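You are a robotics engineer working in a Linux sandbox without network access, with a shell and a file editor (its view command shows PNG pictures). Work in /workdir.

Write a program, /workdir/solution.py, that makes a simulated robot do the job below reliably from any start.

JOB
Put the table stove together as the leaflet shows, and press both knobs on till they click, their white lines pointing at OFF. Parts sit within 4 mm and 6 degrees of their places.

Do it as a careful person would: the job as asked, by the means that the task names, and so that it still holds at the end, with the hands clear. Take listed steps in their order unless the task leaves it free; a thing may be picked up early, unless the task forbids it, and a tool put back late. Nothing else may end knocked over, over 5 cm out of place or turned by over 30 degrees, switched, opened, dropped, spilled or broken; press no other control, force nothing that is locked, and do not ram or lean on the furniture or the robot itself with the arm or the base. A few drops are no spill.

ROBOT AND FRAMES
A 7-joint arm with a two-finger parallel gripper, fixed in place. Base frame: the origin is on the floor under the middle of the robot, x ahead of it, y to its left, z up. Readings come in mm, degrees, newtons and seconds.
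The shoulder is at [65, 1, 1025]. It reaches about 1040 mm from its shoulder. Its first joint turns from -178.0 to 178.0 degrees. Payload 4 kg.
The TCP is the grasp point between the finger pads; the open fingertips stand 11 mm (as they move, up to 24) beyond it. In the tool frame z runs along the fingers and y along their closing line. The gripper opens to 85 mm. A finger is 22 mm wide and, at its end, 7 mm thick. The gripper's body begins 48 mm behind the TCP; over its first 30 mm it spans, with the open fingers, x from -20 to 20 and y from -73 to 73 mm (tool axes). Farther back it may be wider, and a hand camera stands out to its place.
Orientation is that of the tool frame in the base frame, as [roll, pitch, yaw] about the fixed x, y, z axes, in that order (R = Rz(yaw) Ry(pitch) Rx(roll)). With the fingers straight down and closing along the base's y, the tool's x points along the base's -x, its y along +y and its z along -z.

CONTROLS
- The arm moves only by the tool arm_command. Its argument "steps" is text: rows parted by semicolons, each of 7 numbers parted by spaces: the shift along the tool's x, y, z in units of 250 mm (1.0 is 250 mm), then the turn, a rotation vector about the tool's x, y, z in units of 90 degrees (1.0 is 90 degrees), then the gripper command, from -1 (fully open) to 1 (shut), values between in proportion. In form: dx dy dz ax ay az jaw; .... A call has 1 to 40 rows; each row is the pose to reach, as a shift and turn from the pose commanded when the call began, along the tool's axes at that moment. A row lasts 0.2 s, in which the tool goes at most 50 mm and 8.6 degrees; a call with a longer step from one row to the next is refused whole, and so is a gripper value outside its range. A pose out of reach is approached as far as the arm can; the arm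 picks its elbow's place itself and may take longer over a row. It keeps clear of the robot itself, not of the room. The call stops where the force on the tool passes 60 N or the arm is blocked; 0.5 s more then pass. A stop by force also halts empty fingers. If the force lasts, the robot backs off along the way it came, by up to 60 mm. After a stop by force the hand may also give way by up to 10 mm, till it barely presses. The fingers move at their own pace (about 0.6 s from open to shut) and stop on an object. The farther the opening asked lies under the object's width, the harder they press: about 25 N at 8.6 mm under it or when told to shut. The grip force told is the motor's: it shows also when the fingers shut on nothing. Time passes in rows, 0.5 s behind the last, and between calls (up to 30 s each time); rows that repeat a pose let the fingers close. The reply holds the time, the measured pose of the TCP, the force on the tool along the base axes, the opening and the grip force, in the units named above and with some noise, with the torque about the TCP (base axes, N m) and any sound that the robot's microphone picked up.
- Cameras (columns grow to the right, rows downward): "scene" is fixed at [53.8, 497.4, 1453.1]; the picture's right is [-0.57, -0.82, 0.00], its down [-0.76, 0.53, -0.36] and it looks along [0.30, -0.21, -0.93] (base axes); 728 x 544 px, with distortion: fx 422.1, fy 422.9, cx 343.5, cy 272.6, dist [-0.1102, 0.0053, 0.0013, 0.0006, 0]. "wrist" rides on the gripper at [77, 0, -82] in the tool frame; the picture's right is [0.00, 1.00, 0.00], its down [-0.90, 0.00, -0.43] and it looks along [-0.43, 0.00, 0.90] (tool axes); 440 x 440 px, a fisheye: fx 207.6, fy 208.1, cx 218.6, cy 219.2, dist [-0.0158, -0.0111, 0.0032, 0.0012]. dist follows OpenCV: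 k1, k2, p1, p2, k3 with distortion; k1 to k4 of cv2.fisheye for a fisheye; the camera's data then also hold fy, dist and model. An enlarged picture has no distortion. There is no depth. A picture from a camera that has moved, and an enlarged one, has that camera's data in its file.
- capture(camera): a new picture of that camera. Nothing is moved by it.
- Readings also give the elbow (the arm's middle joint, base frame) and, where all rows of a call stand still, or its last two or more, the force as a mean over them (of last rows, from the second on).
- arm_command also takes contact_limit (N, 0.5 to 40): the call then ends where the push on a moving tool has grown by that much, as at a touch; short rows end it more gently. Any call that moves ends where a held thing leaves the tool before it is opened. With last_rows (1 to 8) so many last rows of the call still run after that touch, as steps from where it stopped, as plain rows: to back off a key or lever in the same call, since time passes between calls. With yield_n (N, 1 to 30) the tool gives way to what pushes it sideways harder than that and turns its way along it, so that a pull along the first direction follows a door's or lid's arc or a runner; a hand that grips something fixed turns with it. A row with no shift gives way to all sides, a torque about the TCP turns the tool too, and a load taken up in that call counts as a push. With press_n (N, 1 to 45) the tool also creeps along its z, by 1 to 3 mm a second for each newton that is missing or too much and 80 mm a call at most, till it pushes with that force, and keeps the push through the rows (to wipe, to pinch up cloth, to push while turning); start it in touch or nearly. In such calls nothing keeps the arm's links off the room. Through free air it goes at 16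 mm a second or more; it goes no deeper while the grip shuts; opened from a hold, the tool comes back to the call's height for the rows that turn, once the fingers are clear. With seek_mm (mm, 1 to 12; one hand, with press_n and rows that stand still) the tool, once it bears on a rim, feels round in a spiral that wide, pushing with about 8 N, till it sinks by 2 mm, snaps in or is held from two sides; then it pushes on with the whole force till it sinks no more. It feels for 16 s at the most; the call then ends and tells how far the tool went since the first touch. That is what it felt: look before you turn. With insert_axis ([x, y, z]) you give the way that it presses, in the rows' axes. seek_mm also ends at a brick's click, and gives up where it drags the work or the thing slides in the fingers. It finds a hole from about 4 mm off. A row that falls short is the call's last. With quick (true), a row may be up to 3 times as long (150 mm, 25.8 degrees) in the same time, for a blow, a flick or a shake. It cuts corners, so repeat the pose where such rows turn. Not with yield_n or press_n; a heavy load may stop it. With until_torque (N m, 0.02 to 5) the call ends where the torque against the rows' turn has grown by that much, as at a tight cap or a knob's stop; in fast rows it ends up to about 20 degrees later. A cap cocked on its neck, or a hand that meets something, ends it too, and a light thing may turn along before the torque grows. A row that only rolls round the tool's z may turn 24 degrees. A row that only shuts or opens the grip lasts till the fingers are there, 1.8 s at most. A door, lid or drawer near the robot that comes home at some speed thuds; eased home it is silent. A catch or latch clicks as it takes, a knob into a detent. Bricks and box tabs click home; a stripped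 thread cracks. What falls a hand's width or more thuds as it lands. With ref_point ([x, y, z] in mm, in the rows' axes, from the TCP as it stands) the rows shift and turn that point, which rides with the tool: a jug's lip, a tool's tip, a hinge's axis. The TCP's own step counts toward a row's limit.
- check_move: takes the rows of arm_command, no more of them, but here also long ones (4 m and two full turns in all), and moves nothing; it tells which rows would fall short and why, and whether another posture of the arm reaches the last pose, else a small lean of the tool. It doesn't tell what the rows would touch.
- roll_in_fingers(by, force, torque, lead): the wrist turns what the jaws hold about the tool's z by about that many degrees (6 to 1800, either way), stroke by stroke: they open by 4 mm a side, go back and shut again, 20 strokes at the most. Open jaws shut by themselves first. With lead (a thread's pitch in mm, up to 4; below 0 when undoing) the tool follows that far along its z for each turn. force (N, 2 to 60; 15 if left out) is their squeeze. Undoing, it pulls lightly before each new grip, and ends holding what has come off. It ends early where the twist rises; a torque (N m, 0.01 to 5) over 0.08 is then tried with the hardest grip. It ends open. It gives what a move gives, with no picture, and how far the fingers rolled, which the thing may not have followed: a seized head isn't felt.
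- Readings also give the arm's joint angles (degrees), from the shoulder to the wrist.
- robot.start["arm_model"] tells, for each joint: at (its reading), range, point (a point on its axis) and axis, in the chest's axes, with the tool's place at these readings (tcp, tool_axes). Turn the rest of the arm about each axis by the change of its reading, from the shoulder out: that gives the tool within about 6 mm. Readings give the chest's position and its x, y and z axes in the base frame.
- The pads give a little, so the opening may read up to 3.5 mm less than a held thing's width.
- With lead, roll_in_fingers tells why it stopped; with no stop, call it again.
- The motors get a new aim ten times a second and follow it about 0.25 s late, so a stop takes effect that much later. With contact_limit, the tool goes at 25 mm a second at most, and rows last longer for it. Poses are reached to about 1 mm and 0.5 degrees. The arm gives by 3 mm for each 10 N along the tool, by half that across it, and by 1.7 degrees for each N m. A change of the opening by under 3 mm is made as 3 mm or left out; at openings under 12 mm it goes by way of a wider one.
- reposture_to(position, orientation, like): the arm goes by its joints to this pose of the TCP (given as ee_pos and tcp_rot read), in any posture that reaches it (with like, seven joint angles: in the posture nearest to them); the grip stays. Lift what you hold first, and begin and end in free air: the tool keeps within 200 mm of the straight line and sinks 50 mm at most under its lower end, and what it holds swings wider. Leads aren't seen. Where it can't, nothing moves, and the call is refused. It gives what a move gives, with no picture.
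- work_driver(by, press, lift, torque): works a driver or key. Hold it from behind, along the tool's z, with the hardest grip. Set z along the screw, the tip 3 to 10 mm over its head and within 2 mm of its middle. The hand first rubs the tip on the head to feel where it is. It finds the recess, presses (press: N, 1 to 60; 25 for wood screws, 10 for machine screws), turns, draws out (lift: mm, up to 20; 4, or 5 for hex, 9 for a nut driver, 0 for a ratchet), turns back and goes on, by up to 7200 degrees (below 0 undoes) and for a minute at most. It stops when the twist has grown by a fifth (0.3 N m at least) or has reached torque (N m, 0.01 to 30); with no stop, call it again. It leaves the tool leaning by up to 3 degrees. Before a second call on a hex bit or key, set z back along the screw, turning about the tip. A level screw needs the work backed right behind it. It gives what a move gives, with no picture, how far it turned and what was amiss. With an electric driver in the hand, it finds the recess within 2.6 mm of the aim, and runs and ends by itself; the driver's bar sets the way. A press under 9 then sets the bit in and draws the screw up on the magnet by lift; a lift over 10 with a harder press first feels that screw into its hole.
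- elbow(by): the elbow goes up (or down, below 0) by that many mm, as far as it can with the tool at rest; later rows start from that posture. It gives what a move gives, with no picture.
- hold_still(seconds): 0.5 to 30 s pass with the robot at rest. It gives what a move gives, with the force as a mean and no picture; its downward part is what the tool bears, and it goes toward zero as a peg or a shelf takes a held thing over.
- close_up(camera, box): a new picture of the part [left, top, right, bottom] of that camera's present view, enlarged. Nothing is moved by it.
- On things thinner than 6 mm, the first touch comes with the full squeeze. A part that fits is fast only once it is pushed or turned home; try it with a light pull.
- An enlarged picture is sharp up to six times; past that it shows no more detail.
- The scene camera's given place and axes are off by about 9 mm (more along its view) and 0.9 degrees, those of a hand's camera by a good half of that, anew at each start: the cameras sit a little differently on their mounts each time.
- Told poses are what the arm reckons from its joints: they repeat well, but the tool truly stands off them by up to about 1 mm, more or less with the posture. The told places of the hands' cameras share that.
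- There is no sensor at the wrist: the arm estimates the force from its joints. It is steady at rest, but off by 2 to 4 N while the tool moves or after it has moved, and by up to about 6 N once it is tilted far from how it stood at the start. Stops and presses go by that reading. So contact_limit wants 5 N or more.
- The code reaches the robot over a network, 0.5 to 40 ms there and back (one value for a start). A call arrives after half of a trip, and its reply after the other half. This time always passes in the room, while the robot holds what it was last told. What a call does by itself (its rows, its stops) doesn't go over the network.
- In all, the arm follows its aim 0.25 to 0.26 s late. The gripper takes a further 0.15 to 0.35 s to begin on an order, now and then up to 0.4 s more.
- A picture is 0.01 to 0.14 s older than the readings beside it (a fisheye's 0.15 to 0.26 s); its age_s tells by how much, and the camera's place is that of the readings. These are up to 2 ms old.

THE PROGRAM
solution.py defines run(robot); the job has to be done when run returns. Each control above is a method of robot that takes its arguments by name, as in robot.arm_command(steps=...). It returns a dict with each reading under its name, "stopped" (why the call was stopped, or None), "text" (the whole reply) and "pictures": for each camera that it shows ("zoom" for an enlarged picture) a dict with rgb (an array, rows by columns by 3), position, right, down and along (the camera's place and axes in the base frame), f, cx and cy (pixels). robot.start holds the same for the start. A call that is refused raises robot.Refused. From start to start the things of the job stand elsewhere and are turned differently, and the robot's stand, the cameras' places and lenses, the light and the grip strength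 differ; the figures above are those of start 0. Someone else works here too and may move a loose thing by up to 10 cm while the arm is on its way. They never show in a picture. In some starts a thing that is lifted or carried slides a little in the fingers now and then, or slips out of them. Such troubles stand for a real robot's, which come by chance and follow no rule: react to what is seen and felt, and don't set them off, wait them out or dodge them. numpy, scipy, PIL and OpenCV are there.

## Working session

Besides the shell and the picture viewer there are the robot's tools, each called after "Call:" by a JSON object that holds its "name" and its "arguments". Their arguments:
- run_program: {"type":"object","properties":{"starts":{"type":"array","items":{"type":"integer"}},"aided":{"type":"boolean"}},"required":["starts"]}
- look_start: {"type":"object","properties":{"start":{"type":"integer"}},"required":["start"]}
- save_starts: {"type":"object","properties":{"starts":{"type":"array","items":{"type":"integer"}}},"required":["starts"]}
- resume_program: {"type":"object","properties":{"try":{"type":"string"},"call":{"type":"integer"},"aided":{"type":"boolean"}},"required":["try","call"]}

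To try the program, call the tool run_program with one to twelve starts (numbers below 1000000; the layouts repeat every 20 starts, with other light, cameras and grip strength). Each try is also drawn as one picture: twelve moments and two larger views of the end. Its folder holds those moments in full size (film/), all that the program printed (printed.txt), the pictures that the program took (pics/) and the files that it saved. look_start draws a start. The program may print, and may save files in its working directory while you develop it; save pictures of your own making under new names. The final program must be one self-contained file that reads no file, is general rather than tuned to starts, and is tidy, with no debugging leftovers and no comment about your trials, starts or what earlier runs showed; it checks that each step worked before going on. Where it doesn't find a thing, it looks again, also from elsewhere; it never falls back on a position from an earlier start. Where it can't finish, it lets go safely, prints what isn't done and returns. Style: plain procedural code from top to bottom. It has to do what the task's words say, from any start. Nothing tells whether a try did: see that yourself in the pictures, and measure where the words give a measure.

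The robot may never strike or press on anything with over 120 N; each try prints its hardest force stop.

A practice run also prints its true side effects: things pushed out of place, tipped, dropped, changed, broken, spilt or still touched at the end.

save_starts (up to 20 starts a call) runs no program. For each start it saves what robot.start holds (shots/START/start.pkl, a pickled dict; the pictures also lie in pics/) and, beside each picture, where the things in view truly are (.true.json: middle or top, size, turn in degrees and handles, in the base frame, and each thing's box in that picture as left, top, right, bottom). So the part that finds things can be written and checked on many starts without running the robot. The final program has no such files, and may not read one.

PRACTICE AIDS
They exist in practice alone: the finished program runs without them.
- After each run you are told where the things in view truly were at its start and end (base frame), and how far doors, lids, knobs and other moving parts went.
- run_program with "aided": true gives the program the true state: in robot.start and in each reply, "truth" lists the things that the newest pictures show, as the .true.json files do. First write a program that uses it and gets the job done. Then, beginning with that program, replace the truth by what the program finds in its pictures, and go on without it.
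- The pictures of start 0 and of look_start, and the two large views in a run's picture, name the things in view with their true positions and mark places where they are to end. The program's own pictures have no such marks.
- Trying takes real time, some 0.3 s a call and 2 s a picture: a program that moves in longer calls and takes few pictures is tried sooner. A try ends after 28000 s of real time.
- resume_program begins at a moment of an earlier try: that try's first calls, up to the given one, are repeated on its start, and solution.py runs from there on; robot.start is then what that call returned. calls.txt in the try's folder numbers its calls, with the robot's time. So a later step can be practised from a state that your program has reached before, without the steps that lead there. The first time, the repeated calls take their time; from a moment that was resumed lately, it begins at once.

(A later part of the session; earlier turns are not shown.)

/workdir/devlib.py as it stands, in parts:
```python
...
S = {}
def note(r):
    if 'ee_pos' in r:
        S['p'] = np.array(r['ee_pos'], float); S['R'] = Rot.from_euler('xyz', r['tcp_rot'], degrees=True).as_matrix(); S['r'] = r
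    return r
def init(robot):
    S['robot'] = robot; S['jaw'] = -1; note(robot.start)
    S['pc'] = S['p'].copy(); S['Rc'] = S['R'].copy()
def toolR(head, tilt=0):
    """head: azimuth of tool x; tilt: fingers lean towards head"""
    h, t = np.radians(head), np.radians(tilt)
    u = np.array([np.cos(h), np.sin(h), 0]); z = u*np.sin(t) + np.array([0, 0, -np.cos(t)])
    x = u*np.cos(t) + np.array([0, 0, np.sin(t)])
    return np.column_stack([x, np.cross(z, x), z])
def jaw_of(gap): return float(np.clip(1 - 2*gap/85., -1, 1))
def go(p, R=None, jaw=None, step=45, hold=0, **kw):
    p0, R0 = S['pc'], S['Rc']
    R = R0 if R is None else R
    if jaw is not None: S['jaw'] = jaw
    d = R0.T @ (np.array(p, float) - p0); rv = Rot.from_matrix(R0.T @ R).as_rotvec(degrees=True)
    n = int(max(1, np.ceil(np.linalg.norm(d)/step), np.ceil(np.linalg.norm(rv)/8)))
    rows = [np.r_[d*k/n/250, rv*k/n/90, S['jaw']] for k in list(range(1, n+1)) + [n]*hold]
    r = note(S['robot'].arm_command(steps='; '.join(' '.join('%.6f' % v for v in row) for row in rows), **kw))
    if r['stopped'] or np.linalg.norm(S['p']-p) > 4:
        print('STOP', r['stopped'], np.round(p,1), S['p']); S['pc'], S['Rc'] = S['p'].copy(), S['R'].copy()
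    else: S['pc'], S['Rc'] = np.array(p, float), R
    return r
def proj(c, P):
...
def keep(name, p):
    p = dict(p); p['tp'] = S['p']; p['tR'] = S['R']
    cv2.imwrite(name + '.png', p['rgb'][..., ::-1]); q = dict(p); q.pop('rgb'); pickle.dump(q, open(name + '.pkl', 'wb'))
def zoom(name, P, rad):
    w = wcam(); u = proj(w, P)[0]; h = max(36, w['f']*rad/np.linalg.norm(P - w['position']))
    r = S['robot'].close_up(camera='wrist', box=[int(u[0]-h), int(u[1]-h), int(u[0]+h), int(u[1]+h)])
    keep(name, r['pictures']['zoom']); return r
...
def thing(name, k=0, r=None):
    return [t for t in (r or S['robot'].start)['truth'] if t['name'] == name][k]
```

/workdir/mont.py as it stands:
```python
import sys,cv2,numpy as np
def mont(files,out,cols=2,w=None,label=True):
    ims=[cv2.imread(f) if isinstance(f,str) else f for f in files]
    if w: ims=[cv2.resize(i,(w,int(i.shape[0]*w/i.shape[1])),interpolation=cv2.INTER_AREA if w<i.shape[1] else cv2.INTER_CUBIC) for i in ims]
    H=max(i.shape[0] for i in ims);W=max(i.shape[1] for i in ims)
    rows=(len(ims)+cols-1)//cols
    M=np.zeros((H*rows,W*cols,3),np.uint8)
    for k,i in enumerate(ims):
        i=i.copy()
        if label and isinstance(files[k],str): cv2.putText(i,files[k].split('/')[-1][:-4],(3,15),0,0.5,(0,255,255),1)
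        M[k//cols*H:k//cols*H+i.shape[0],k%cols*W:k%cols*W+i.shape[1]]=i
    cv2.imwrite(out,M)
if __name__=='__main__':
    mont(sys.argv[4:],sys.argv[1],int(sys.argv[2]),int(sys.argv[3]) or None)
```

View /workdir/runs/005_start4/film.png

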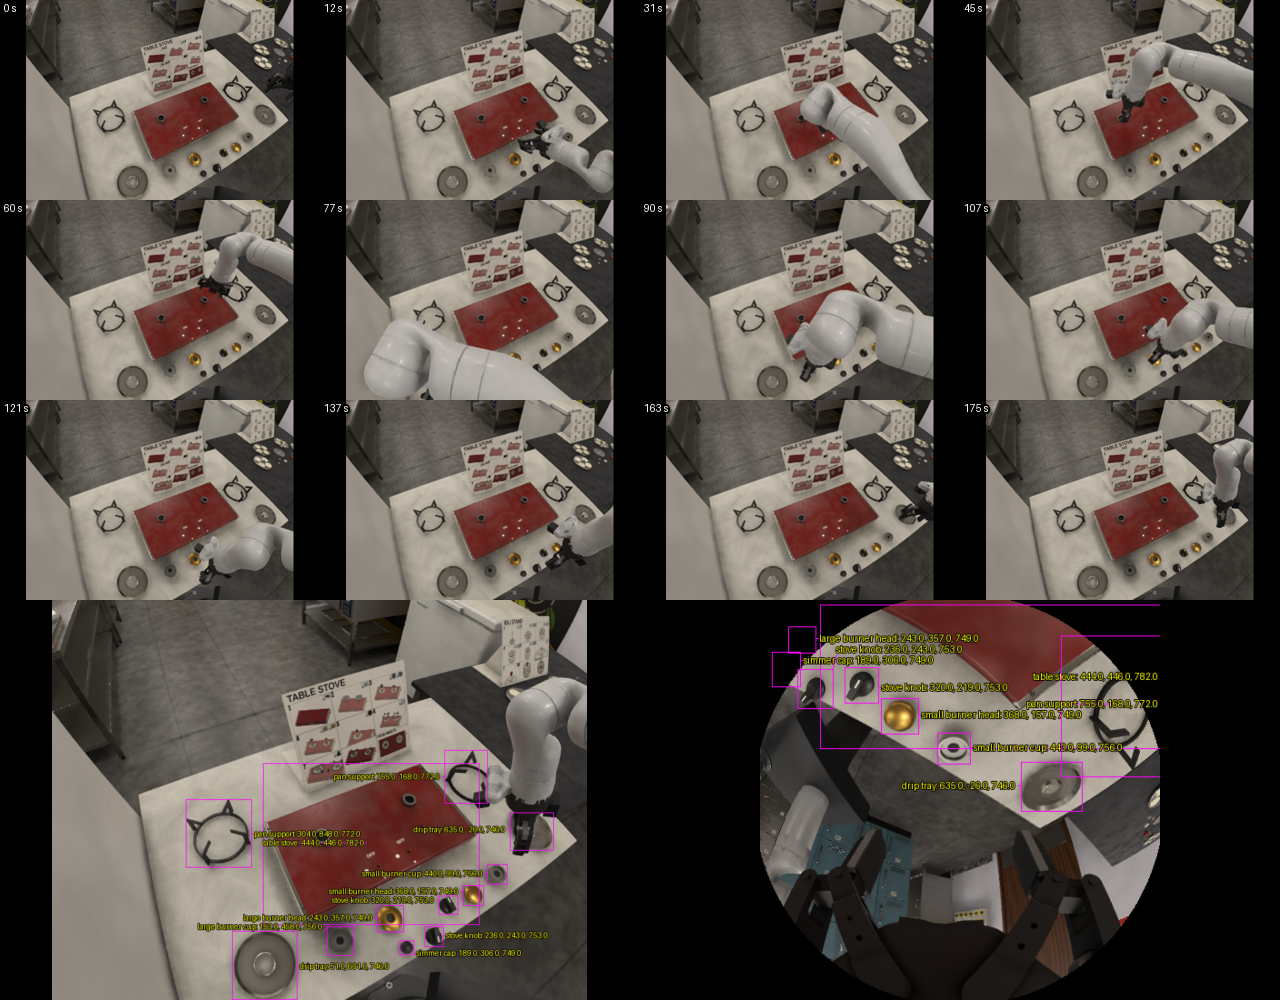

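```bash
cd /workdir/runs/005_start4; python3 ../../mont.py ../../v/a.png 5 380 large_burner_cup?.png small_burner_cup[12].png large_burner_head[01].png small_burner_head[12].png simmer_cap1.png stove_knob?.png drip_tray[02].png pan_support?.png sl2.png sr6.png
```

```text
(no output)
```

View /workdir/v/a.png

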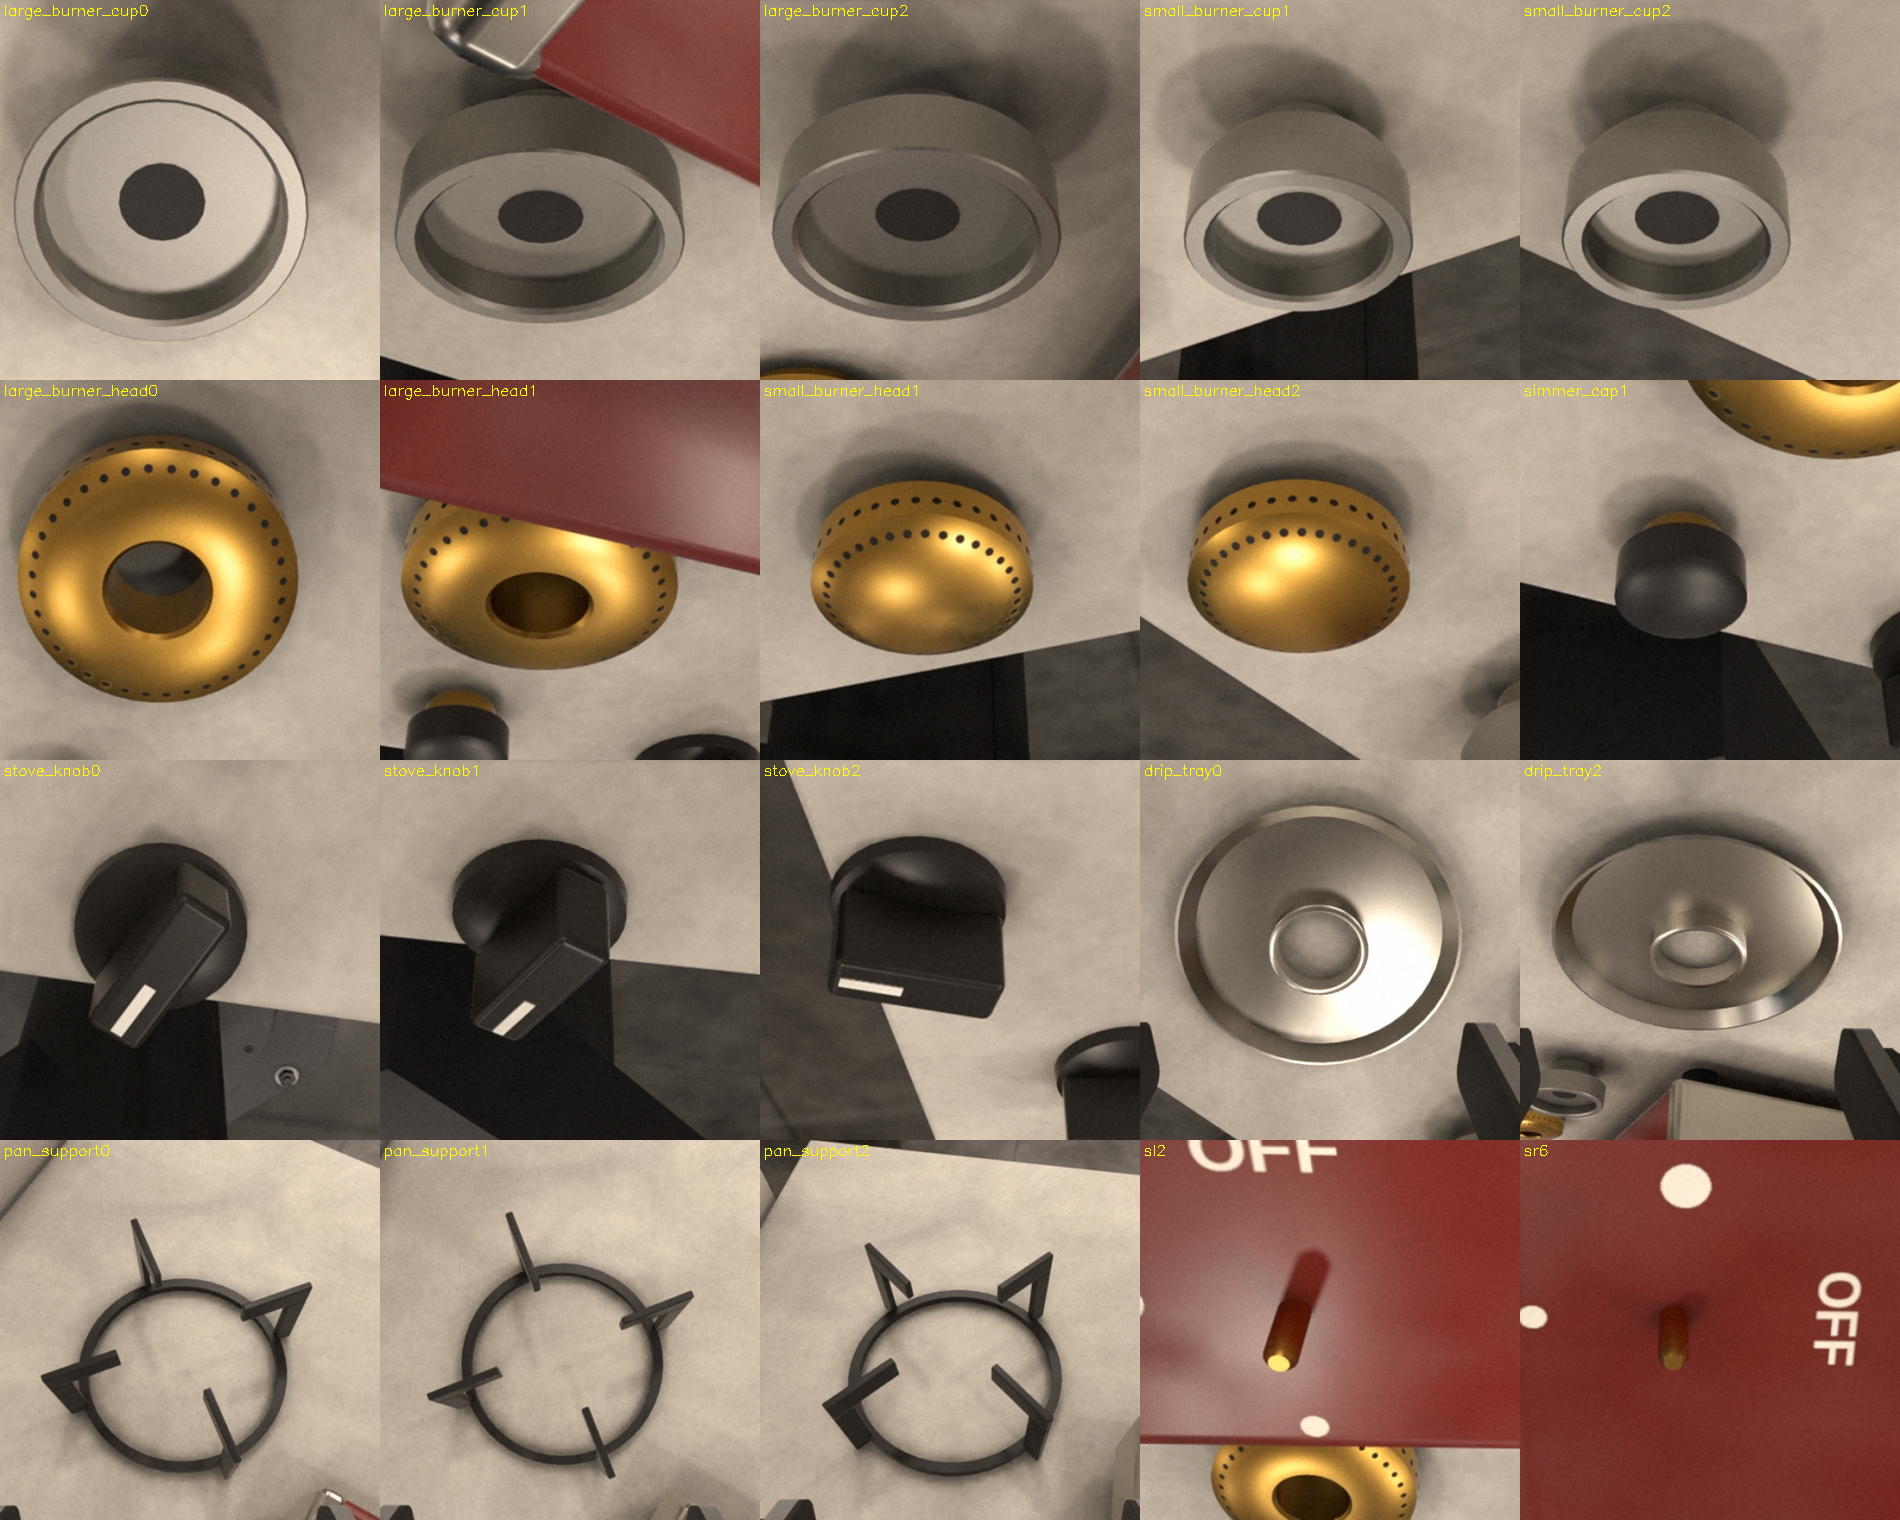

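```bash
cd /workdir; cat > an.py <<'EOF'
import numpy as np, cv2, pickle, glob
from scipy.optimize import least_squares
from scipy.spatial.transform import Rotation as Rot
from devlib import proj
np.set_printoptions(precision=3,suppress=True,linewidth=160)
def load(f):
    q=pickle.load(open(f+'.pkl','rb')); q['rgb']=cv2.imread(f+'.png')[...,::-1].copy(); return q
def fix(c,m):
    A=np.column_stack([c['right'],c['down'],c['along']]); B=A@Rot.from_rotvec(m[3:6],degrees=True).as_matrix()
    d=dict(c); d.update(position=c['position']+A@m[:3],right=B[:,0],down=B[:,1],along=B[:,2]); return d
def back(c,uv,z):
    uv=np.atleast_2d(uv); d=np.outer((uv[:,0]-c['cx'])/c['f'],c['right'])+np.outer((uv[:,1]-c['cy'])/c['f'],c['down'])+c['along']
    return c['position']+d*((z-c['position'][2])/d[:,2])[:,None]
def ortho(c,P,half,res,yaw=0):
    n=int(2*half/res); g=(np.arange(n)-(n-1)/2)*res; X,Y=np.meshgrid(g,-g); a=np.radians(yaw)
    W=np.c_[P[0]+(X*np.cos(a)-Y*np.sin(a)).ravel(),P[1]+(X*np.sin(a)+Y*np.cos(a)).ravel(),np.full(n*n,P[2])]
    u=proj(c,W).astype(np.float32); return cv2.remap(c['rgb'],u[:,0].reshape(n,n),u[:,1].reshape(n,n),cv2.INTER_CUBIC)
EOF
cat > a1.py <<'EOF'
from an import *
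D='runs/005_start4/'
c0=np.array([444,446,0.]); a=np.radians(-46); ex=np.array([np.cos(a),np.sin(a),0]); ey=np.array([-np.sin(a),np.cos(a),0])
def dots(c):
    g=c['rgb'][...,1].astype(np.float32); out=[]
    m=((g>150)).astype(np.uint8); n,l,s,ce=cv2.connectedComponentsWithStats(m)
    for i in range(1,n):
        x,y,w,h,A=s[i]
        if A<30 or A>6000 or x<4 or y<4 or x+w>435 or y+h>435: continue
        pts=np.argwhere(l==i)[:,::-1].astype(float); ev=np.linalg.eigvalsh(np.cov(pts.T))
        if A/(4*np.pi*np.sqrt(ev[0]*ev[1]))<0.97: continue
        mm=cv2.dilate((l==i).astype(np.uint8),np.ones((7,7)))>0; ring=(cv2.dilate(mm.astype(np.uint8),np.ones((5,5)))>0)&~mm
        bg=np.median(g[ring]); fg=np.median(g[l==i]); w_=np.clip((g-bg)/(fg-bg),0,1)*mm
        Y,X=np.mgrid[:440,:440]; u=np.array([(w_*X).sum(),(w_*Y).sum()])/w_.sum()
        P=back(c,u,806)[0]; sc=np.linalg.norm(np.cross(back(c,u+[1,0],806)[0]-P,back(c,u+[0,1],806)[0]-P))
        out.append((u,np.array([(P-c0)@ex,(P-c0)@ey]),2*np.sqrt(w_.sum()*sc/np.pi)))
    return out
obs=[]
nom=np.array([[-82,-91],[2,-91],[-50,-122],[34,-122]])
for k in range(14):
    for nm in ['dots','sl','sr']:
        c=load(D+nm+str(k))
        for u,q,d in dots(c):
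            if k in(0,5) and nm=='dots': print(k,nm,q,d)
            j=np.argmin(np.linalg.norm(nom-q,axis=1))
            if np.linalg.norm(nom[j]-q)<15 and d>4: obs.append((c,j,u,k,nm))
print(len(obs))
def res(x):
    return np.concatenate([(proj(fix(c,x[:6]),x[6+3*j:9+3*j])[0]-u)/c['f']*np.linalg.norm(x[6+3*j:9+3*j]-c['position']) for c,j,u,k,nm in obs])
x0=np.r_[np.zeros(6),np.concatenate([c0+ex*n[0]+ey*n[1]+[0,0,806] for n in nom])]
s=least_squares(res,x0,loss='soft_l1',f_scale=0.3); print(s.x[:6]); P=s.x[6:].reshape(4,3); print(P); print((P-c0)@ex,(P-c0)@ey)
r=s.fun.reshape(-1,2); print(np.sqrt((r**2).mean()))
for k in range(14):
    for nm in ['dots','sl','sr']:
        i=[n for n,o in enumerate(obs) if o[3]==k and o[4]==nm]
        if i: print(k,nm,len(i),r[i].mean(0),r[i].std(0))
np.save('m4.npy',s.x)
EOF
python3 a1.py
```

```text
0 dots [-95.553 -92.657] 10.020473788159087
0 dots [ -3.24  -92.697] 10.013030021399333
0 dots [ -63.557 -124.399] 6.148592925791394
0 dots [  28.747 -124.665] 6.312589275179508
0 dots [ -70.097 -162.649] 5.457650057078784
5 dots [ -90.515 -101.462] 10.014349977767932
5 dots [ -66.676 -169.825] 5.718436737624858
5 dots [ -58.693 -133.215] 6.144149389656778
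5 dots [ -50.129 -187.253] 7.354105960396732
5 dots [   1.646 -101.682] 10.06833365161423
5 dots [  33.775 -133.665] 6.296899982767367
97
[ 6.448  3.533  2.126  0.524  0.133 -0.488]
[[315.445 442.273 809.707]
 [378.111 378.217 809.389]
 [315.253 398.499 809.687]
 [377.901 334.379 809.277]]
[-86.621   2.989 -55.265  34.377] [ -95.064  -94.483 -125.61  -125.086]
1.5497746490181317
0 dots 4 [-0.288 -0.152] [0.073 0.077]
0 sl 1 [-0.432 -0.175] [0. 0.]
0 sr 1 [-0.248 -0.081] [0. 0.]
1 dots 4 [-0.028 -0.18 ] [0.07  0.045]
1 sl 1 [ 0.023 -0.35 ] [0. 0.]
1 sr 1 [ 0.111 -0.164] [0. 0.]
2 dots 5 [-1.658  2.451] [3.309 5.073]
2 sl 1 [-0.118 -0.179] [0. 0.]
2 sr 2 [-4.255  6.072] [4.143 6.401]
3 dots 4 [ 0.248 -0.137] [0.041 0.021]
3 sl 1 [-0.366 -0.229] [0. 0.]
3 sr 1 [-0.675 -0.184] [0. 0.]
4 dots 4 [0.095 0.025] [0.026 0.017]
4 sl 2 [0.057 0.053] [0.018 0.024]
4 sr 2 [ 0.13  -0.056] [0.011 0.003]
5 dots 4 [0.153 0.246] [0.067 0.025]
6 dots 4 [0.152 0.136] [0.043 0.073]
6 sr 1 [0.07  0.018] [0. 0.]
7 dots 4 [0.141 0.095] [0.091 0.026]
7 sl 2 [-0.075  0.029] [0.015 0.006]
7 sr 2 [ 0.07  -0.006] [0.017 0.042]
8 dots 4 [-0.726  0.697] [0.032 0.1  ]
8 sl 1 [-0.71  0.48] [0. 0.]
8 sr 2 [-0.678  0.455] [0.001 0.048]
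9 dots 4 [ 0.175 -0.174] [0.034 0.044]
9 sl 2 [ 0.041 -0.324] [0.017 0.01 ]
9 sr 1 [ 0.153 -0.352] [0. 0.]
10 dots 4 [0.11  0.455] [0.067 0.085]
10 sl 1 [0.026 0.291] [0. 0.]
10 sr 2 [0.116 0.315] [0.031 0.004]
11 dots 4 [0.176 0.129] [0.032 0.136]
11 sl 2 [0.076 0.091] [0.012 0.033]
11 sr 2 [-0.005  0.01 ] [0.018 0.043]
12 dots 4 [ 0.03  -0.289] [0.05  0.129]
12 sl 2 [ 0.018 -0.246] [0.04  0.117]
12 sr 2 [-0.089 -0.502] [0.022 0.034]
13 dots 4 [-0.051 -0.037] [0.044 0.07 ]
13 sl 3 [-0.068 -0.005] [0.037 0.075]
13 sr 2 [-0.194 -0.075] [0.059 0.027]
```

```bash
cd /workdir; cat >> an.py <<'EOF'
from scipy.ndimage import map_coordinates, gaussian_filter
from scipy.optimize import minimize
def grads(c,s=1.0):
    im=cv2.GaussianBlur(c['rgb'].astype(np.float32),(0,0),s); im=np.sqrt(im+5)*16
    return cv2.Sobel(im,cv2.CV_32F,1,0,ksize=3)/8,cv2.Sobel(im,cv2.CV_32F,0,1,ksize=3)/8
def circ_score(c,G,C,r,z,n=180,clip=8):
    t=np.linspace(0,2*np.pi,n,endpoint=False)
    P=np.c_[C[0]+r*np.cos(t),C[1]+r*np.sin(t),np.full(n,z)]; u=proj(c,P); T=np.roll(u,-1,0)-np.roll(u,1,0); T/=np.linalg.norm(T,axis=1)[:,None]
    u=u.astype(np.float32); gx=cv2.remap(G[0],u[None,:,0],u[None,:,1],cv2.INTER_LINEAR)[0]; gy=cv2.remap(G[1],u[None,:,0],u[None,:,1],cv2.INTER_LINEAR)[0]
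    g=np.linalg.norm(gx*T[:,1:2]-gy*T[:,0:1],axis=1); return np.mean(np.log1p(g/clip*3))
def rz(cs,C,rs,zs):
    Gs=[grads(c) for c in cs]
    return np.array([[np.mean([circ_score(c,G,C,r,z) for c,G in zip(cs,Gs)]) for r in rs] for z in zs])
def centre(c,C,r,z,w=5,st=0.5):
    G=grads(c,1.5); g=np.arange(-w,w+.01,st)
    best=max((sum(circ_score(c,G,(C[0]+a,C[1]+b),r_,z_) for r_,z_ in zip(r,z)),a,b) for a in g for b in g)
    G=grads(c,1.0)
    s=minimize(lambda x:-sum(circ_score(c,G,x,r_,z_) for r_,z_ in zip(r,z)),[C[0]+best[1],C[1]+best[2]],method='Nelder-Mead',options=dict(initial_simplex=np.array([C[0]+best[1],C[1]+best[2]])+np.array([[0,0],[.3,0],[0,.3]])))
    return s.x
def peaks(M,rs,zs,n=10):
    from scipy.ndimage import maximum_filter
    i=np.argwhere(M==maximum_filter(M,5)); i=sorted(i,key=lambda k:-M[k[0],k[1]])[:n]
    return [(round(float(rs[b]),2),round(float(zs[a]),2),round(float(M[a,b]),2)) for a,b in i]
EOF
cat > a2.py <<'EOF'
from an import *
from mont import mont
D='runs/005_start4/'; x=np.load('m4.npy'); m=x[:6]
c0=np.array([444,446,0.]); a=np.radians(-46); ex=np.array([np.cos(a),np.sin(a),0]); ey=np.array([-np.sin(a),np.cos(a),0])
ims=[]
for nm,C,R,Z,ks in [('TL',c0-ex*150+ey*27,20,(805,830),range(4)),('TR',c0+ex*130+ey*27,20,(805,830),range(4)),('large_burner_cup',(153,458),30,(738,776),range(3)),('small_burner_cup',(440,99),25,(738,776),range(3)),
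   ('large_burner_head',(243,357),30,(738,764),range(3)),('small_burner_head',(368,157),25,(738,764),range(3)),('simmer_cap',(189,306),15,(738,764),range(3)),('drip_tray',(51,601),72,(736,756),range(3))]:
    cs=[fix(load(D+nm+str(k)),m) for k in ks]
    if nm[0]=='T':
        Cs=[centre(c,C,[19,15.5 if nm=='TL' else 12],[824,824],10,0.7) for c in cs]; print(np.array(Cs)); C=np.mean(Cs,0); print((C-c0[:2])@ex[:2],(C-c0[:2])@ey[:2])
    if 'cup' in nm:
        Cs=[centre(c,C,[R-(1 if R==30 else 2)],[772],3,0.4) for c in cs]; print(np.array(Cs)); C=np.mean(Cs,0)
    rs=np.arange(3,R+2,0.2); zs=np.arange(Z[1],Z[0],-0.4)
    M=rz(cs,C,rs,zs); print(nm,peaks(M,rs,zs))
    im=cv2.resize((255*(M-M.min())/np.ptp(M)).astype(np.uint8),None,fx=2,fy=4); ims.append(cv2.cvtColor(im,cv2.COLOR_GRAY2BGR))
mont(ims,'v/a.png',2)
EOF
python3 a2.py
```

```text
[[362.888 570.814]
 [363.59  571.149]
 [362.362 571.215]
 [363.784 569.942]]
-145.91797590699778 28.525027686398612
TL [(15.4, 822.4, 1.88), (18.6, 824.0, 1.85), (15.6, 825.2, 1.42), (15.8, 816.0, 1.2), (19.4, 815.2, 1.14), (17.0, 828.4, 1.06), (20.0, 810.8, 1.05), (17.0, 816.0, 1.04), (16.2, 810.4, 1.03), (16.4, 830.0, 1.02)]
[[550.516 376.346]
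 [551.438 376.739]
 [550.753 377.018]
 [551.016 376.16 ]]
124.22719878415195 28.68632763769078
TR [(18.6, 824.0, 1.95), (12.6, 821.6, 1.92), (13.2, 824.0, 1.58), (13.2, 806.0, 0.84), (14.0, 809.6, 0.78), (15.0, 812.4, 0.75), (20.0, 810.8, 0.73), (12.2, 805.2, 0.72), (19.6, 808.4, 0.72), (19.0, 805.2, 0.69)]
[[152.323 457.031]
 [152.331 457.098]
 [151.012 457.849]]
large_burner_cup [(8.8, 764.0, 1.76), (29.2, 771.2, 1.41), (24.6, 770.4, 1.36), (24.8, 772.0, 1.19), (22.4, 763.6, 0.98), (27.4, 768.4, 0.94), (25.4, 774.0, 0.91), (29.6, 758.4, 0.86), (23.0, 765.6, 0.85), (28.0, 770.0, 0.82)]
[[438.384  98.954]
 [438.542  98.302]
 [438.634  99.13 ]]
small_burner_cup [(8.8, 764.4, 2.42), (19.2, 772.0, 1.61), (23.0, 771.6, 1.6), (18.4, 770.8, 1.41), (19.2, 774.4, 1.05), (20.6, 768.8, 1.01), (16.6, 765.2, 1.0), (4.0, 753.6, 0.98), (4.2, 774.0, 0.92), (10.4, 766.0, 0.87)]
large_burner_head [(10.0, 759.2, 1.34), (10.8, 760.4, 1.28), (28.2, 756.8, 1.09), (30.4, 755.2, 1.03), (25.6, 758.8, 1.01), (26.6, 758.0, 0.97), (27.8, 754.8, 0.96), (25.2, 757.2, 0.94), (24.4, 759.6, 0.92), (27.6, 759.6, 0.86)]
small_burner_head [(19.6, 759.2, 1.27), (23.0, 756.4, 1.24), (20.4, 758.4, 1.21), (24.4, 755.2, 1.21), (20.6, 762.4, 0.96), (23.6, 752.8, 0.96), (22.0, 760.4, 0.96), (22.0, 746.4, 0.92), (21.4, 745.2, 0.91), (22.0, 751.2, 0.88)]
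simmer_cap [(13.8, 758.4, 1.29), (13.6, 759.6, 1.28), (15.2, 756.0, 1.09), (13.0, 748.4, 0.95), (12.2, 759.6, 0.85), (13.8, 751.6, 0.84), (11.6, 758.4, 0.78), (12.6, 744.0, 0.75), (10.4, 741.6, 0.74), (12.6, 741.2, 0.74)]
drip_tray [(23.2, 749.2, 1.89), (21.4, 751.2, 1.74), (23.4, 751.6, 1.7), (68.8, 751.2, 1.62), (62.0, 740.8, 1.48), (20.4, 740.4, 1.28), (23.0, 738.4, 1.27), (21.0, 742.0, 1.27), (20.0, 743.6, 1.24), (19.0, 744.8, 1.22)]
```

```bash
cd /workdir; cat > a3.py <<'EOF'
from an import *
from mont import mont
import json
ims=[]
for i in [0,1,2,3,4,5,6,7,8,10,11,14,16,18,19]:
    d=pickle.load(open(f'shots/{i}/start.pkl','rb')); c=d['pictures']['scene']
    im=ortho(c,[450,450,740],800,4)[...,::-1].copy()
    def px(p): return (int(200+(p[0]-450)/4),int(200-(p[1]-450)/4))
    cv2.circle(im,px((60,0)),3,(0,255,0),-1); cv2.circle(im,px((60,0)),725//4,(0,255,0),1)
    for g in range(-200,1300,200):
        cv2.line(im,px((g,-400)),px((g,-380)),(255,255,0),1); cv2.line(im,px((-350,g)),px((-330,g)),(255,255,0),1)
    cv2.putText(im,str(i),(5,20),0,0.7,(0,255,255),2); ims.append(im)
mont(ims,'v/a.png',5)
EOF
python3 a3.py
```

```text
(no output)
```

View /workdir/v/a.png

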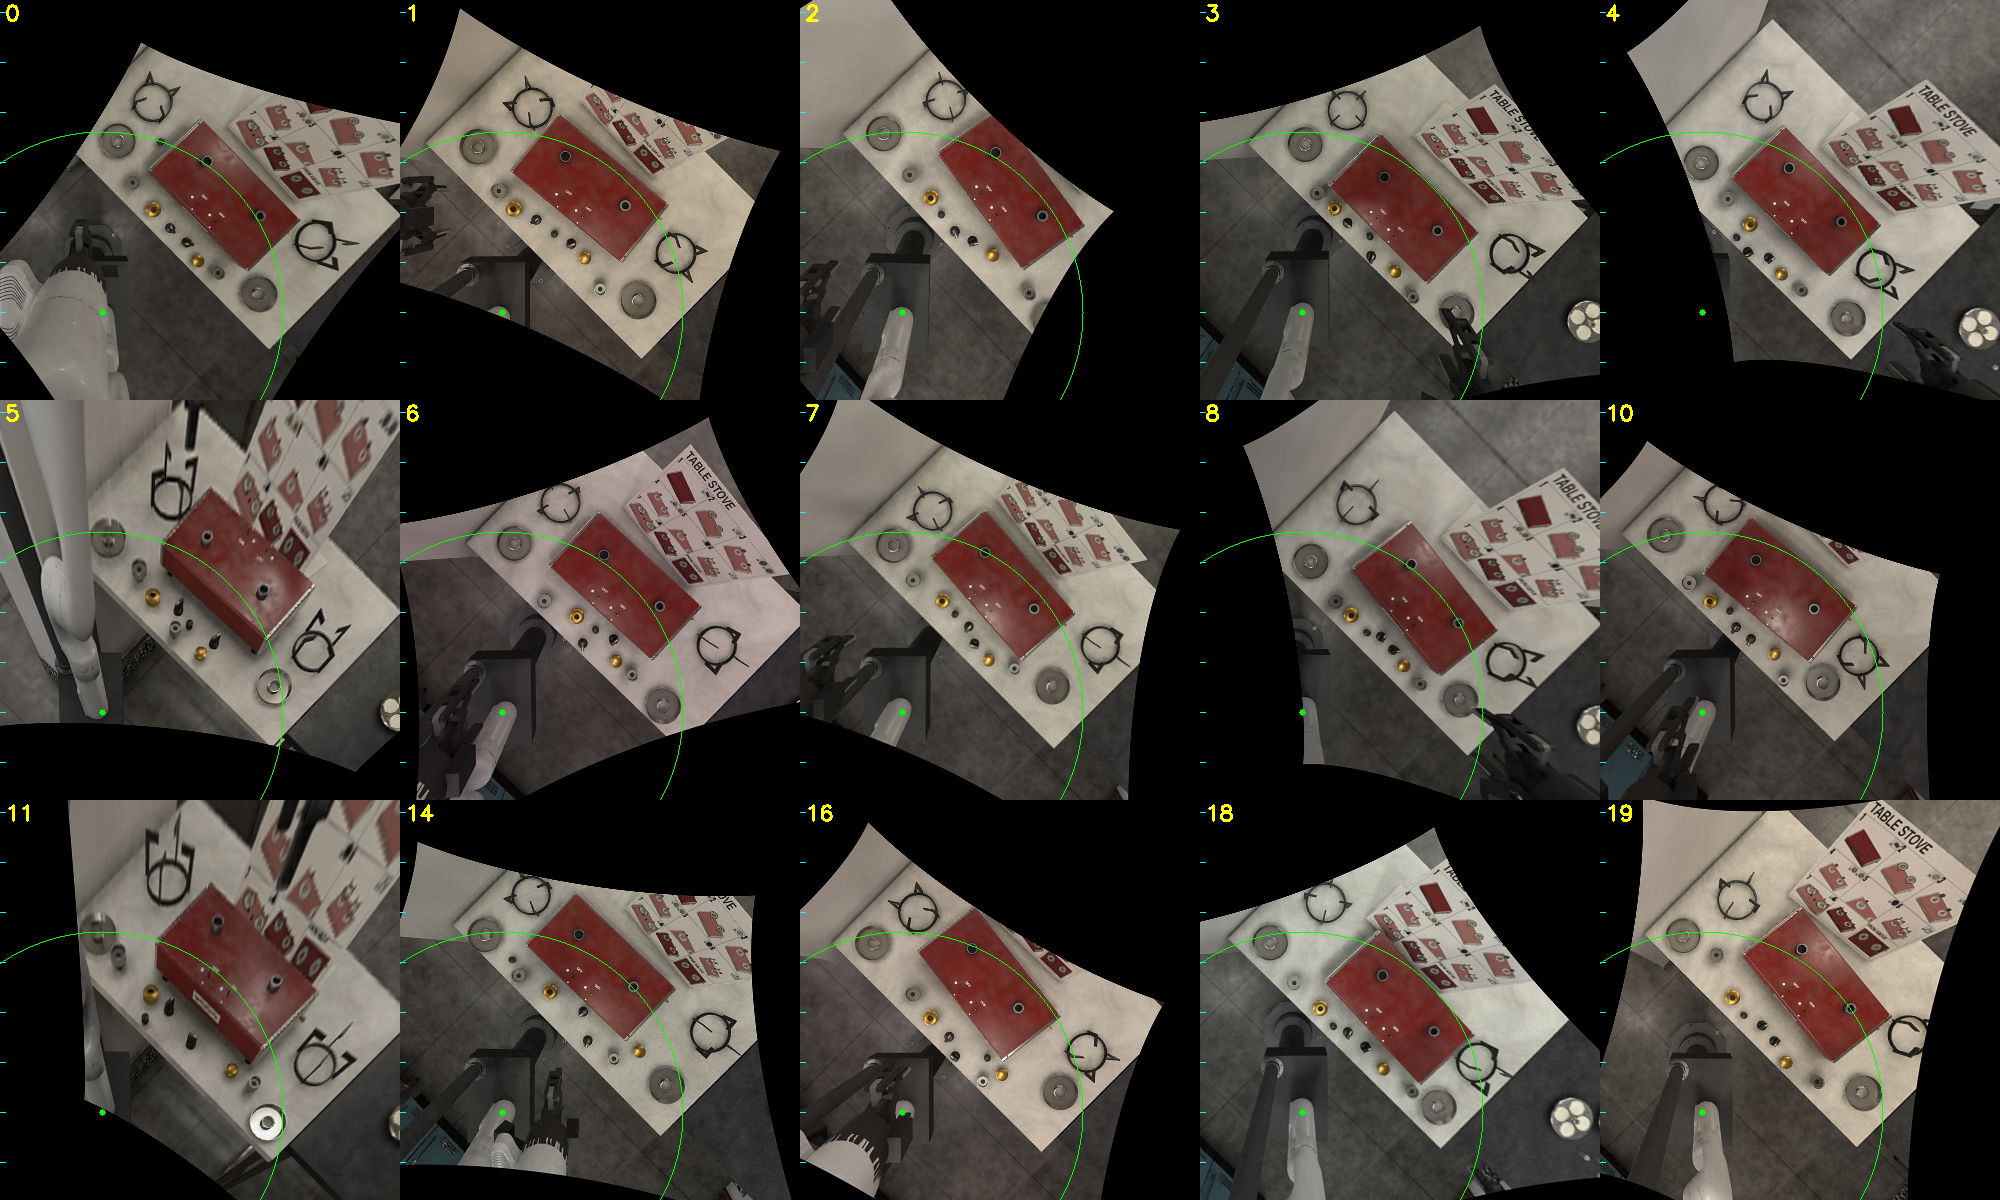

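```bash
cd /workdir; cat > ex.py <<'EOF'
def ext(gap): return np.sqrt(57.15**2 - (gap/2 - 4.9)**2) - 32.6
def short(r): return ' '.join(l for l in r['text'].split('\n') if not any(k in l for k in ['chest', 'elbow', 'joints allow', 'joint angles']))
def run(robot):
    init(robot)
    st = thing('table stove'); c = np.array(st['centre']); a = np.radians(st['yaw'])
    ex = np.array([np.cos(a), np.sin(a), 0]); ey = np.array([-np.sin(a), np.cos(a), 0])
    go([300, 300, 1000], toolR(45, 0))
    r = robot.close_up(camera='scene', box=[380, 330, 728, 544]); keep('hand', r['pictures']['zoom'])
    T = np.array([540., 30, 0])
    go(T + [0, 0, 900], toolR(0))
    for gap in [85, 59, 47, 28, 12, 0]:
        go(T + [0, 0, 775], jaw=jaw_of(gap), hold=5)
        r = go(T + [0, 0, 740+ext(gap)-8], step=0.7, contact_limit=5); print(gap, ext(gap), short(r))
        r = robot.hold_still(seconds=1); print('   ', short(r))
        keep('f%d' % gap, robot.capture(camera='wrist')['pictures']['wrist'])
    go(T + [0, 0, 900], jaw=-1)
    TL = np.array([363.1, 570.8, 0]); TR = np.array([550.9, 376.6, 0])
    Z = np.array([0, 0, 1.])
    def pp(name, k, xy, w, tip, dest, zseat, head=45, tag=''):
        P = np.array(thing(name, k)['centre']); P[2] = 0
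        if xy is not None: P[:2] = xy
        R = toolR(head); h = tip + ext(w)
        go(P + Z*900, R, jaw=jaw_of(w + 16)); go(P + Z*(740 + h + 30)); go(P + Z*(740 + h), step=10, hold=1)
        r = go(P + Z*(740 + h), jaw=jaw_of(max(w - 10, 0)), hold=4); print(name, 'grip', short(r))
        r = go(P + Z*(740 + h + 40), step=15, hold=3); print('  lift', short(r), r.get('truth'))
        zoom(tag + '_in', S['p'] - Z*(h - 12), 90 if 'tray' in name else 42)
        go(P + Z*920); go(dest + Z*920, toolR(45))
        r = go(dest + Z*(zseat + h + 22), hold=2)
        zoom(tag + '_over', S['p'] - Z*(h - 12), 90 if 'tray' in name else 50)
        r = go(dest + Z*(zseat + h - 8), step=1.5, contact_limit=6); print('  down', S['p'][2] - h, short(r))
        r = note(robot.hold_still(seconds=1)); print('   ', S['p'][2] - h, short(r))
        r = go(S['pc'], jaw=jaw_of(w + 16), hold=4); r = go(S['pc'] + Z*60, hold=2)
        r = zoom(tag + '_done', dest + Z*(zseat + 12), 90); print('  ', [t for t in r['truth'] if t['name'] == name])
        go(dest + Z*930)
    pp('drip tray', 0, None, 46.5, 3, TL, 810, tag='trayL')
    pp('drip tray', 1, None, 46.5, 3, TR, 810, tag='trayR')
    pp('large burner cup', 0, (152.3, 457.3), 59, 20, TL, 812, tag='cupL')
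    pp('small burner cup', 0, (438.6, 98.8), 47, 20, TR, 812, tag='cupR')
    pp('large burner head', 0, None, 59, 8, TL, 837, tag='headL')
    pp('small burner head', 0, None, 47, 8, TR, 837, tag='headR')
    pp('simmer cap', 0, None, 28, 8, TL, 850, tag='cap')
EOF
cat devlib.py ex.py > solution.py
```

```text
(no output)
```

Call:
{"name": "run_program", "arguments": {"starts": [4], "aided": true}}

```text
start 4: the program crashed; ended at 8 s after 5 calls; force stops 0; side effects: none; picture: runs/006_start4/film.png
truly, at the start (base frame, mm): table stove middle [444.0, 446.0, 782.0], turned -46.0 degrees; drip tray middle [51.0, 601.0, 746.0], turned 122.0 degrees; large burner cup middle [153.0, 458.0, 756.0], turned 62.0 degrees; large burner head middle [243.0, 357.0, 749.0], turned -69.0 degrees; pan support middle [304.0, 848.0, 772.0], turned -39.0 degrees; drip tray middle [635.0, -26.0, 746.0], turned -27.0 degrees; small burner cup middle [440.0, 99.0, 756.0], turned 87.0 degrees; small burner head middle [368.0, 157.0, 749.0], turned -31.0 degrees; pan support middle [755.0, 168.0, 772.0], turned -30.0 degrees; simmer cap middle [189.0, 306.0, 749.0], turned -48.0 degrees; stove knob middle [236.0, 243.0, 753.0], turned 110.0 degrees; stove knob middle [320.0, 219.0, 753.0], turned -50.0 degrees
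truly, at the end (base frame, mm): table stove middle [444.0, 446.0, 782.0], turned -46.0 degrees; drip tray middle [51.0, 601.0, 746.0], turned 122.0 degrees; large burner cup middle [153.0, 458.0, 756.0], turned 62.0 degrees; large burner head middle [243.0, 357.0, 749.0], turned -69.0 degrees; pan support middle [304.0, 848.0, 772.0], turned -39.0 degrees; drip tray middle [635.0, -26.0, 746.0], turned -27.0 degrees; small burner cup middle [440.0, 99.0, 756.0], turned 87.0 degrees; small burner head middle [368.0, 157.0, 749.0], turned -31.0 degrees; pan support middle [755.0, 168.0, 772.0], turned -30.0 degrees; simmer cap middle [189.0, 306.0, 749.0], turned -48.0 degrees; stove knob middle [236.0, 243.0, 753.0], turned 110.0 degrees; stove knob middle [320.0, 219.0, 753.0], turned -50.0 degrees
Traceback (most recent call last):
  File "solution.py", line 71, in run
    r = go(T + [0, 0, 740+ext(gap)-8], step=0.7, contact_limit=5); print(gap, ext(gap), short(r))
  File "solution.py", line 25, in go
    r = note(S['robot'].arm_command(steps='; '.join(' '.join('%.6f' % v for v in row) for row in rows), **kw))
             ~~~~~~~~~~~~~~~~~~~~~~^^^^^^^^^^^^^^^^^^^^^^^^^^^^^^^^^^^^^^^^^^^^^^^^^^^^^^^^^^^^^^^^^^^^^^^^^^
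Refused: the rows must be a list of 1 to 40 entries
```

```bash
cd /workdir; sed -i 's/    n = int(max(1, np.ceil(np.linalg.norm(d)\/step), np.ceil(np.linalg.norm(rv)\/8)))/    n = min(40-hold, int(max(1, np.ceil(np.linalg.norm(d)\/step), np.ceil(np.linalg.norm(rv)\/8))))/' devlib.py; sed -i 's/go(T + \[0, 0, 775\], jaw/go(T + [0, 0, 747+ext(gap)], jaw/; s/        go(T + \[0, 0, 747/        go(T + [0, 0, 780], jaw=jaw_of(gap), hold=4); go(T + [0, 0, 747/' ex.py; cat devlib.py ex.py > solution.py
```

```text
(no output)
```

Call:
{"name": "run_program", "arguments": {"starts": [4], "aided": true}}

```text
start 4: the program ran to its end; ended at 224 s after 146 calls; force stops 0; side effects: none; picture: runs/007_start4/film.png
truly, at the start (base frame, mm): table stove middle [444.0, 446.0, 782.0], turned -46.0 degrees; drip tray middle [51.0, 601.0, 746.0], turned 122.0 degrees; large burner cup middle [153.0, 458.0, 756.0], turned 62.0 degrees; large burner head middle [243.0, 357.0, 749.0], turned -69.0 degrees; pan support middle [304.0, 848.0, 772.0], turned -39.0 degrees; drip tray middle [635.0, -26.0, 746.0], turned -27.0 degrees; small burner cup middle [440.0, 99.0, 756.0], turned 87.0 degrees; small burner head middle [368.0, 157.0, 749.0], turned -31.0 degrees; pan support middle [755.0, 168.0, 772.0], turned -30.0 degrees; simmer cap middle [189.0, 306.0, 749.0], turned -48.0 degrees; stove knob middle [236.0, 243.0, 753.0], turned 110.0 degrees; stove knob middle [320.0, 219.0, 753.0], turned -50.0 degrees
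truly, at the end (base frame, mm): table stove middle [444.0, 446.0, 782.0], turned -46.0 degrees; drip tray middle [363.0, 572.0, 816.0], turned 122.0 degrees; large burner cup middle [364.0, 572.0, 828.0], turned 62.0 degrees; large burner head middle [363.0, 572.0, 847.0], turned -68.0 degrees; pan support middle [304.0, 848.0, 772.0], turned -39.0 degrees; drip tray middle [551.0, 378.0, 816.0], turned -28.0 degrees; small burner cup middle [551.0, 377.0, 828.0], turned 87.0 degrees; small burner head middle [551.0, 376.0, 847.0], turned -31.0 degrees; pan support middle [755.0, 168.0, 772.0], turned -30.0 degrees; simmer cap middle [363.0, 571.0, 858.0], turned -49.0 degrees; stove knob middle [236.0, 243.0, 753.0], turned 110.0 degrees; stove knob middle [320.0, 219.0, 753.0], turned -50.0 degrees; stove leaflet middle [747.0, 597.0, 873.0], turned -43.0 degrees
46.0, 'tilt': 0, 'foot_top_z': [740.0, 824.0]}, {'name': 'drip tray', 'centre': [363.0, 572.0, 816.0], 'size': [140.0, 140.0, 12.0], 'yaw': 122.0, 'tilt': 0, 'foot_top_z': [810.0, 822.0]}, {'name': 'large burner cup', 'centre': [364.0, 572.0, 828.0], 'size': [59.0, 59.0, 32.0], 'yaw': 62.0, 'tilt': 0, 'foot_top_z': [812.0, 844.0]}, {'name': 'large burner head', 'centre': [363.0, 572.0, 847.0], 'size': [59.0, 59.0, 19.0], 'yaw': -68.0, 'tilt': 0, 'foot_top_z': [838.0, 857.0]}, {'name': 'pan support', 'centre': [304.0, 848.0, 772.0], 'size': [158.0, 158.0, 64.0], 'yaw': -39.0, 'tilt': 0, 'foot_top_z': [740.0, 804.0]}, {'name': 'drip tray', 'centre': [551.0, 378.0, 816.0], 'size': [140.0, 140.0, 12.0], 'yaw': -28.0, 'tilt': 0, 'foot_top_z': [810.0, 822.0]}, {'name': 'small burner cup', 'centre': [551.0, 377.0, 828.0], 'size': [47.0, 47.0, 32.0], 'yaw': 87.0, 'tilt': 0, 'foot_top_z': [812.0, 844.0]}, {'name':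 'small burner head', 'centre': [551.0, 376.0, 847.0], 'size': [47.0, 47.0, 19.0], 'yaw': -31.0, 'tilt': 0, 'foot_top_z': [838.0, 857.0]}, {'name': 'pan support', 'centre': [755.0, 168.0, 772.0], 'size': [158.0, 158.0, 64.0], 'yaw': -30.0, 'tilt': 0, 'foot_top_z': [740.0, 804.0]}, {'name': 'simmer cap', 'centre': [189.0, 307.0, 789.0], 'size': [28.0, 28.0, 19.0], 'yaw': -49.0, 'tilt': 1, 'foot_top_z': [779.0, 799.0]}, {'name': 'stove knob', 'centre': [236.0, 243.0, 753.0], 'size': [40.0, 40.0, 26.0], 'yaw': 110.0, 'tilt': 0, 'foot_top_z': [740.0, 766.0]}, {'name': 'stove knob', 'centre': [320.0, 219.0, 753.0], 'size': [40.0, 40.0, 26.0], 'yaw': -50.0, 'tilt': 0, 'foot_top_z': [740.0, 766.0]}]
STOP stopped in row 18: the force on the tool changed by as much as was asked; the commanded pose now lies on the row's line, as far along as the tool got [363.1 570.8 873.8] [362.4 570.9 880.4]
  down 848.5791483580759 t: 218.9 ee_pos: [362.4, 570.9, 880.4] tcp_rot: [179.9, 0.0, 44.9] ft_force: [-0.2, 0.3, 2.7] moment: [-0.23, 0.06, 0.21] finger_gap: 27.9 grip_force: 38.4 stopped in row 18: the force on the tool changed by as much as was asked; the commanded pose now lies on the row's line, as far along as the tool got
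    848.5791483580759 t: 220.4 ee_pos: [362.5, 571.0, 880.4] tcp_rot: [179.9, 0.0, 44.9] ft_force: [-0.1, 0.6, 2.4] mean force: [-0.16, 0.48, 2.45] moment: [-0.22, 0.08, 0.19] finger_gap: 27.9 grip_force: 38.4
   [{'name': 'simmer cap', 'centre': [363.0, 571.0, 858.0], 'size': [28.0, 28.0, 19.0], 'yaw': -49.0, 'tilt': 0, 'foot_top_z': [849.0, 868.0]}]
```

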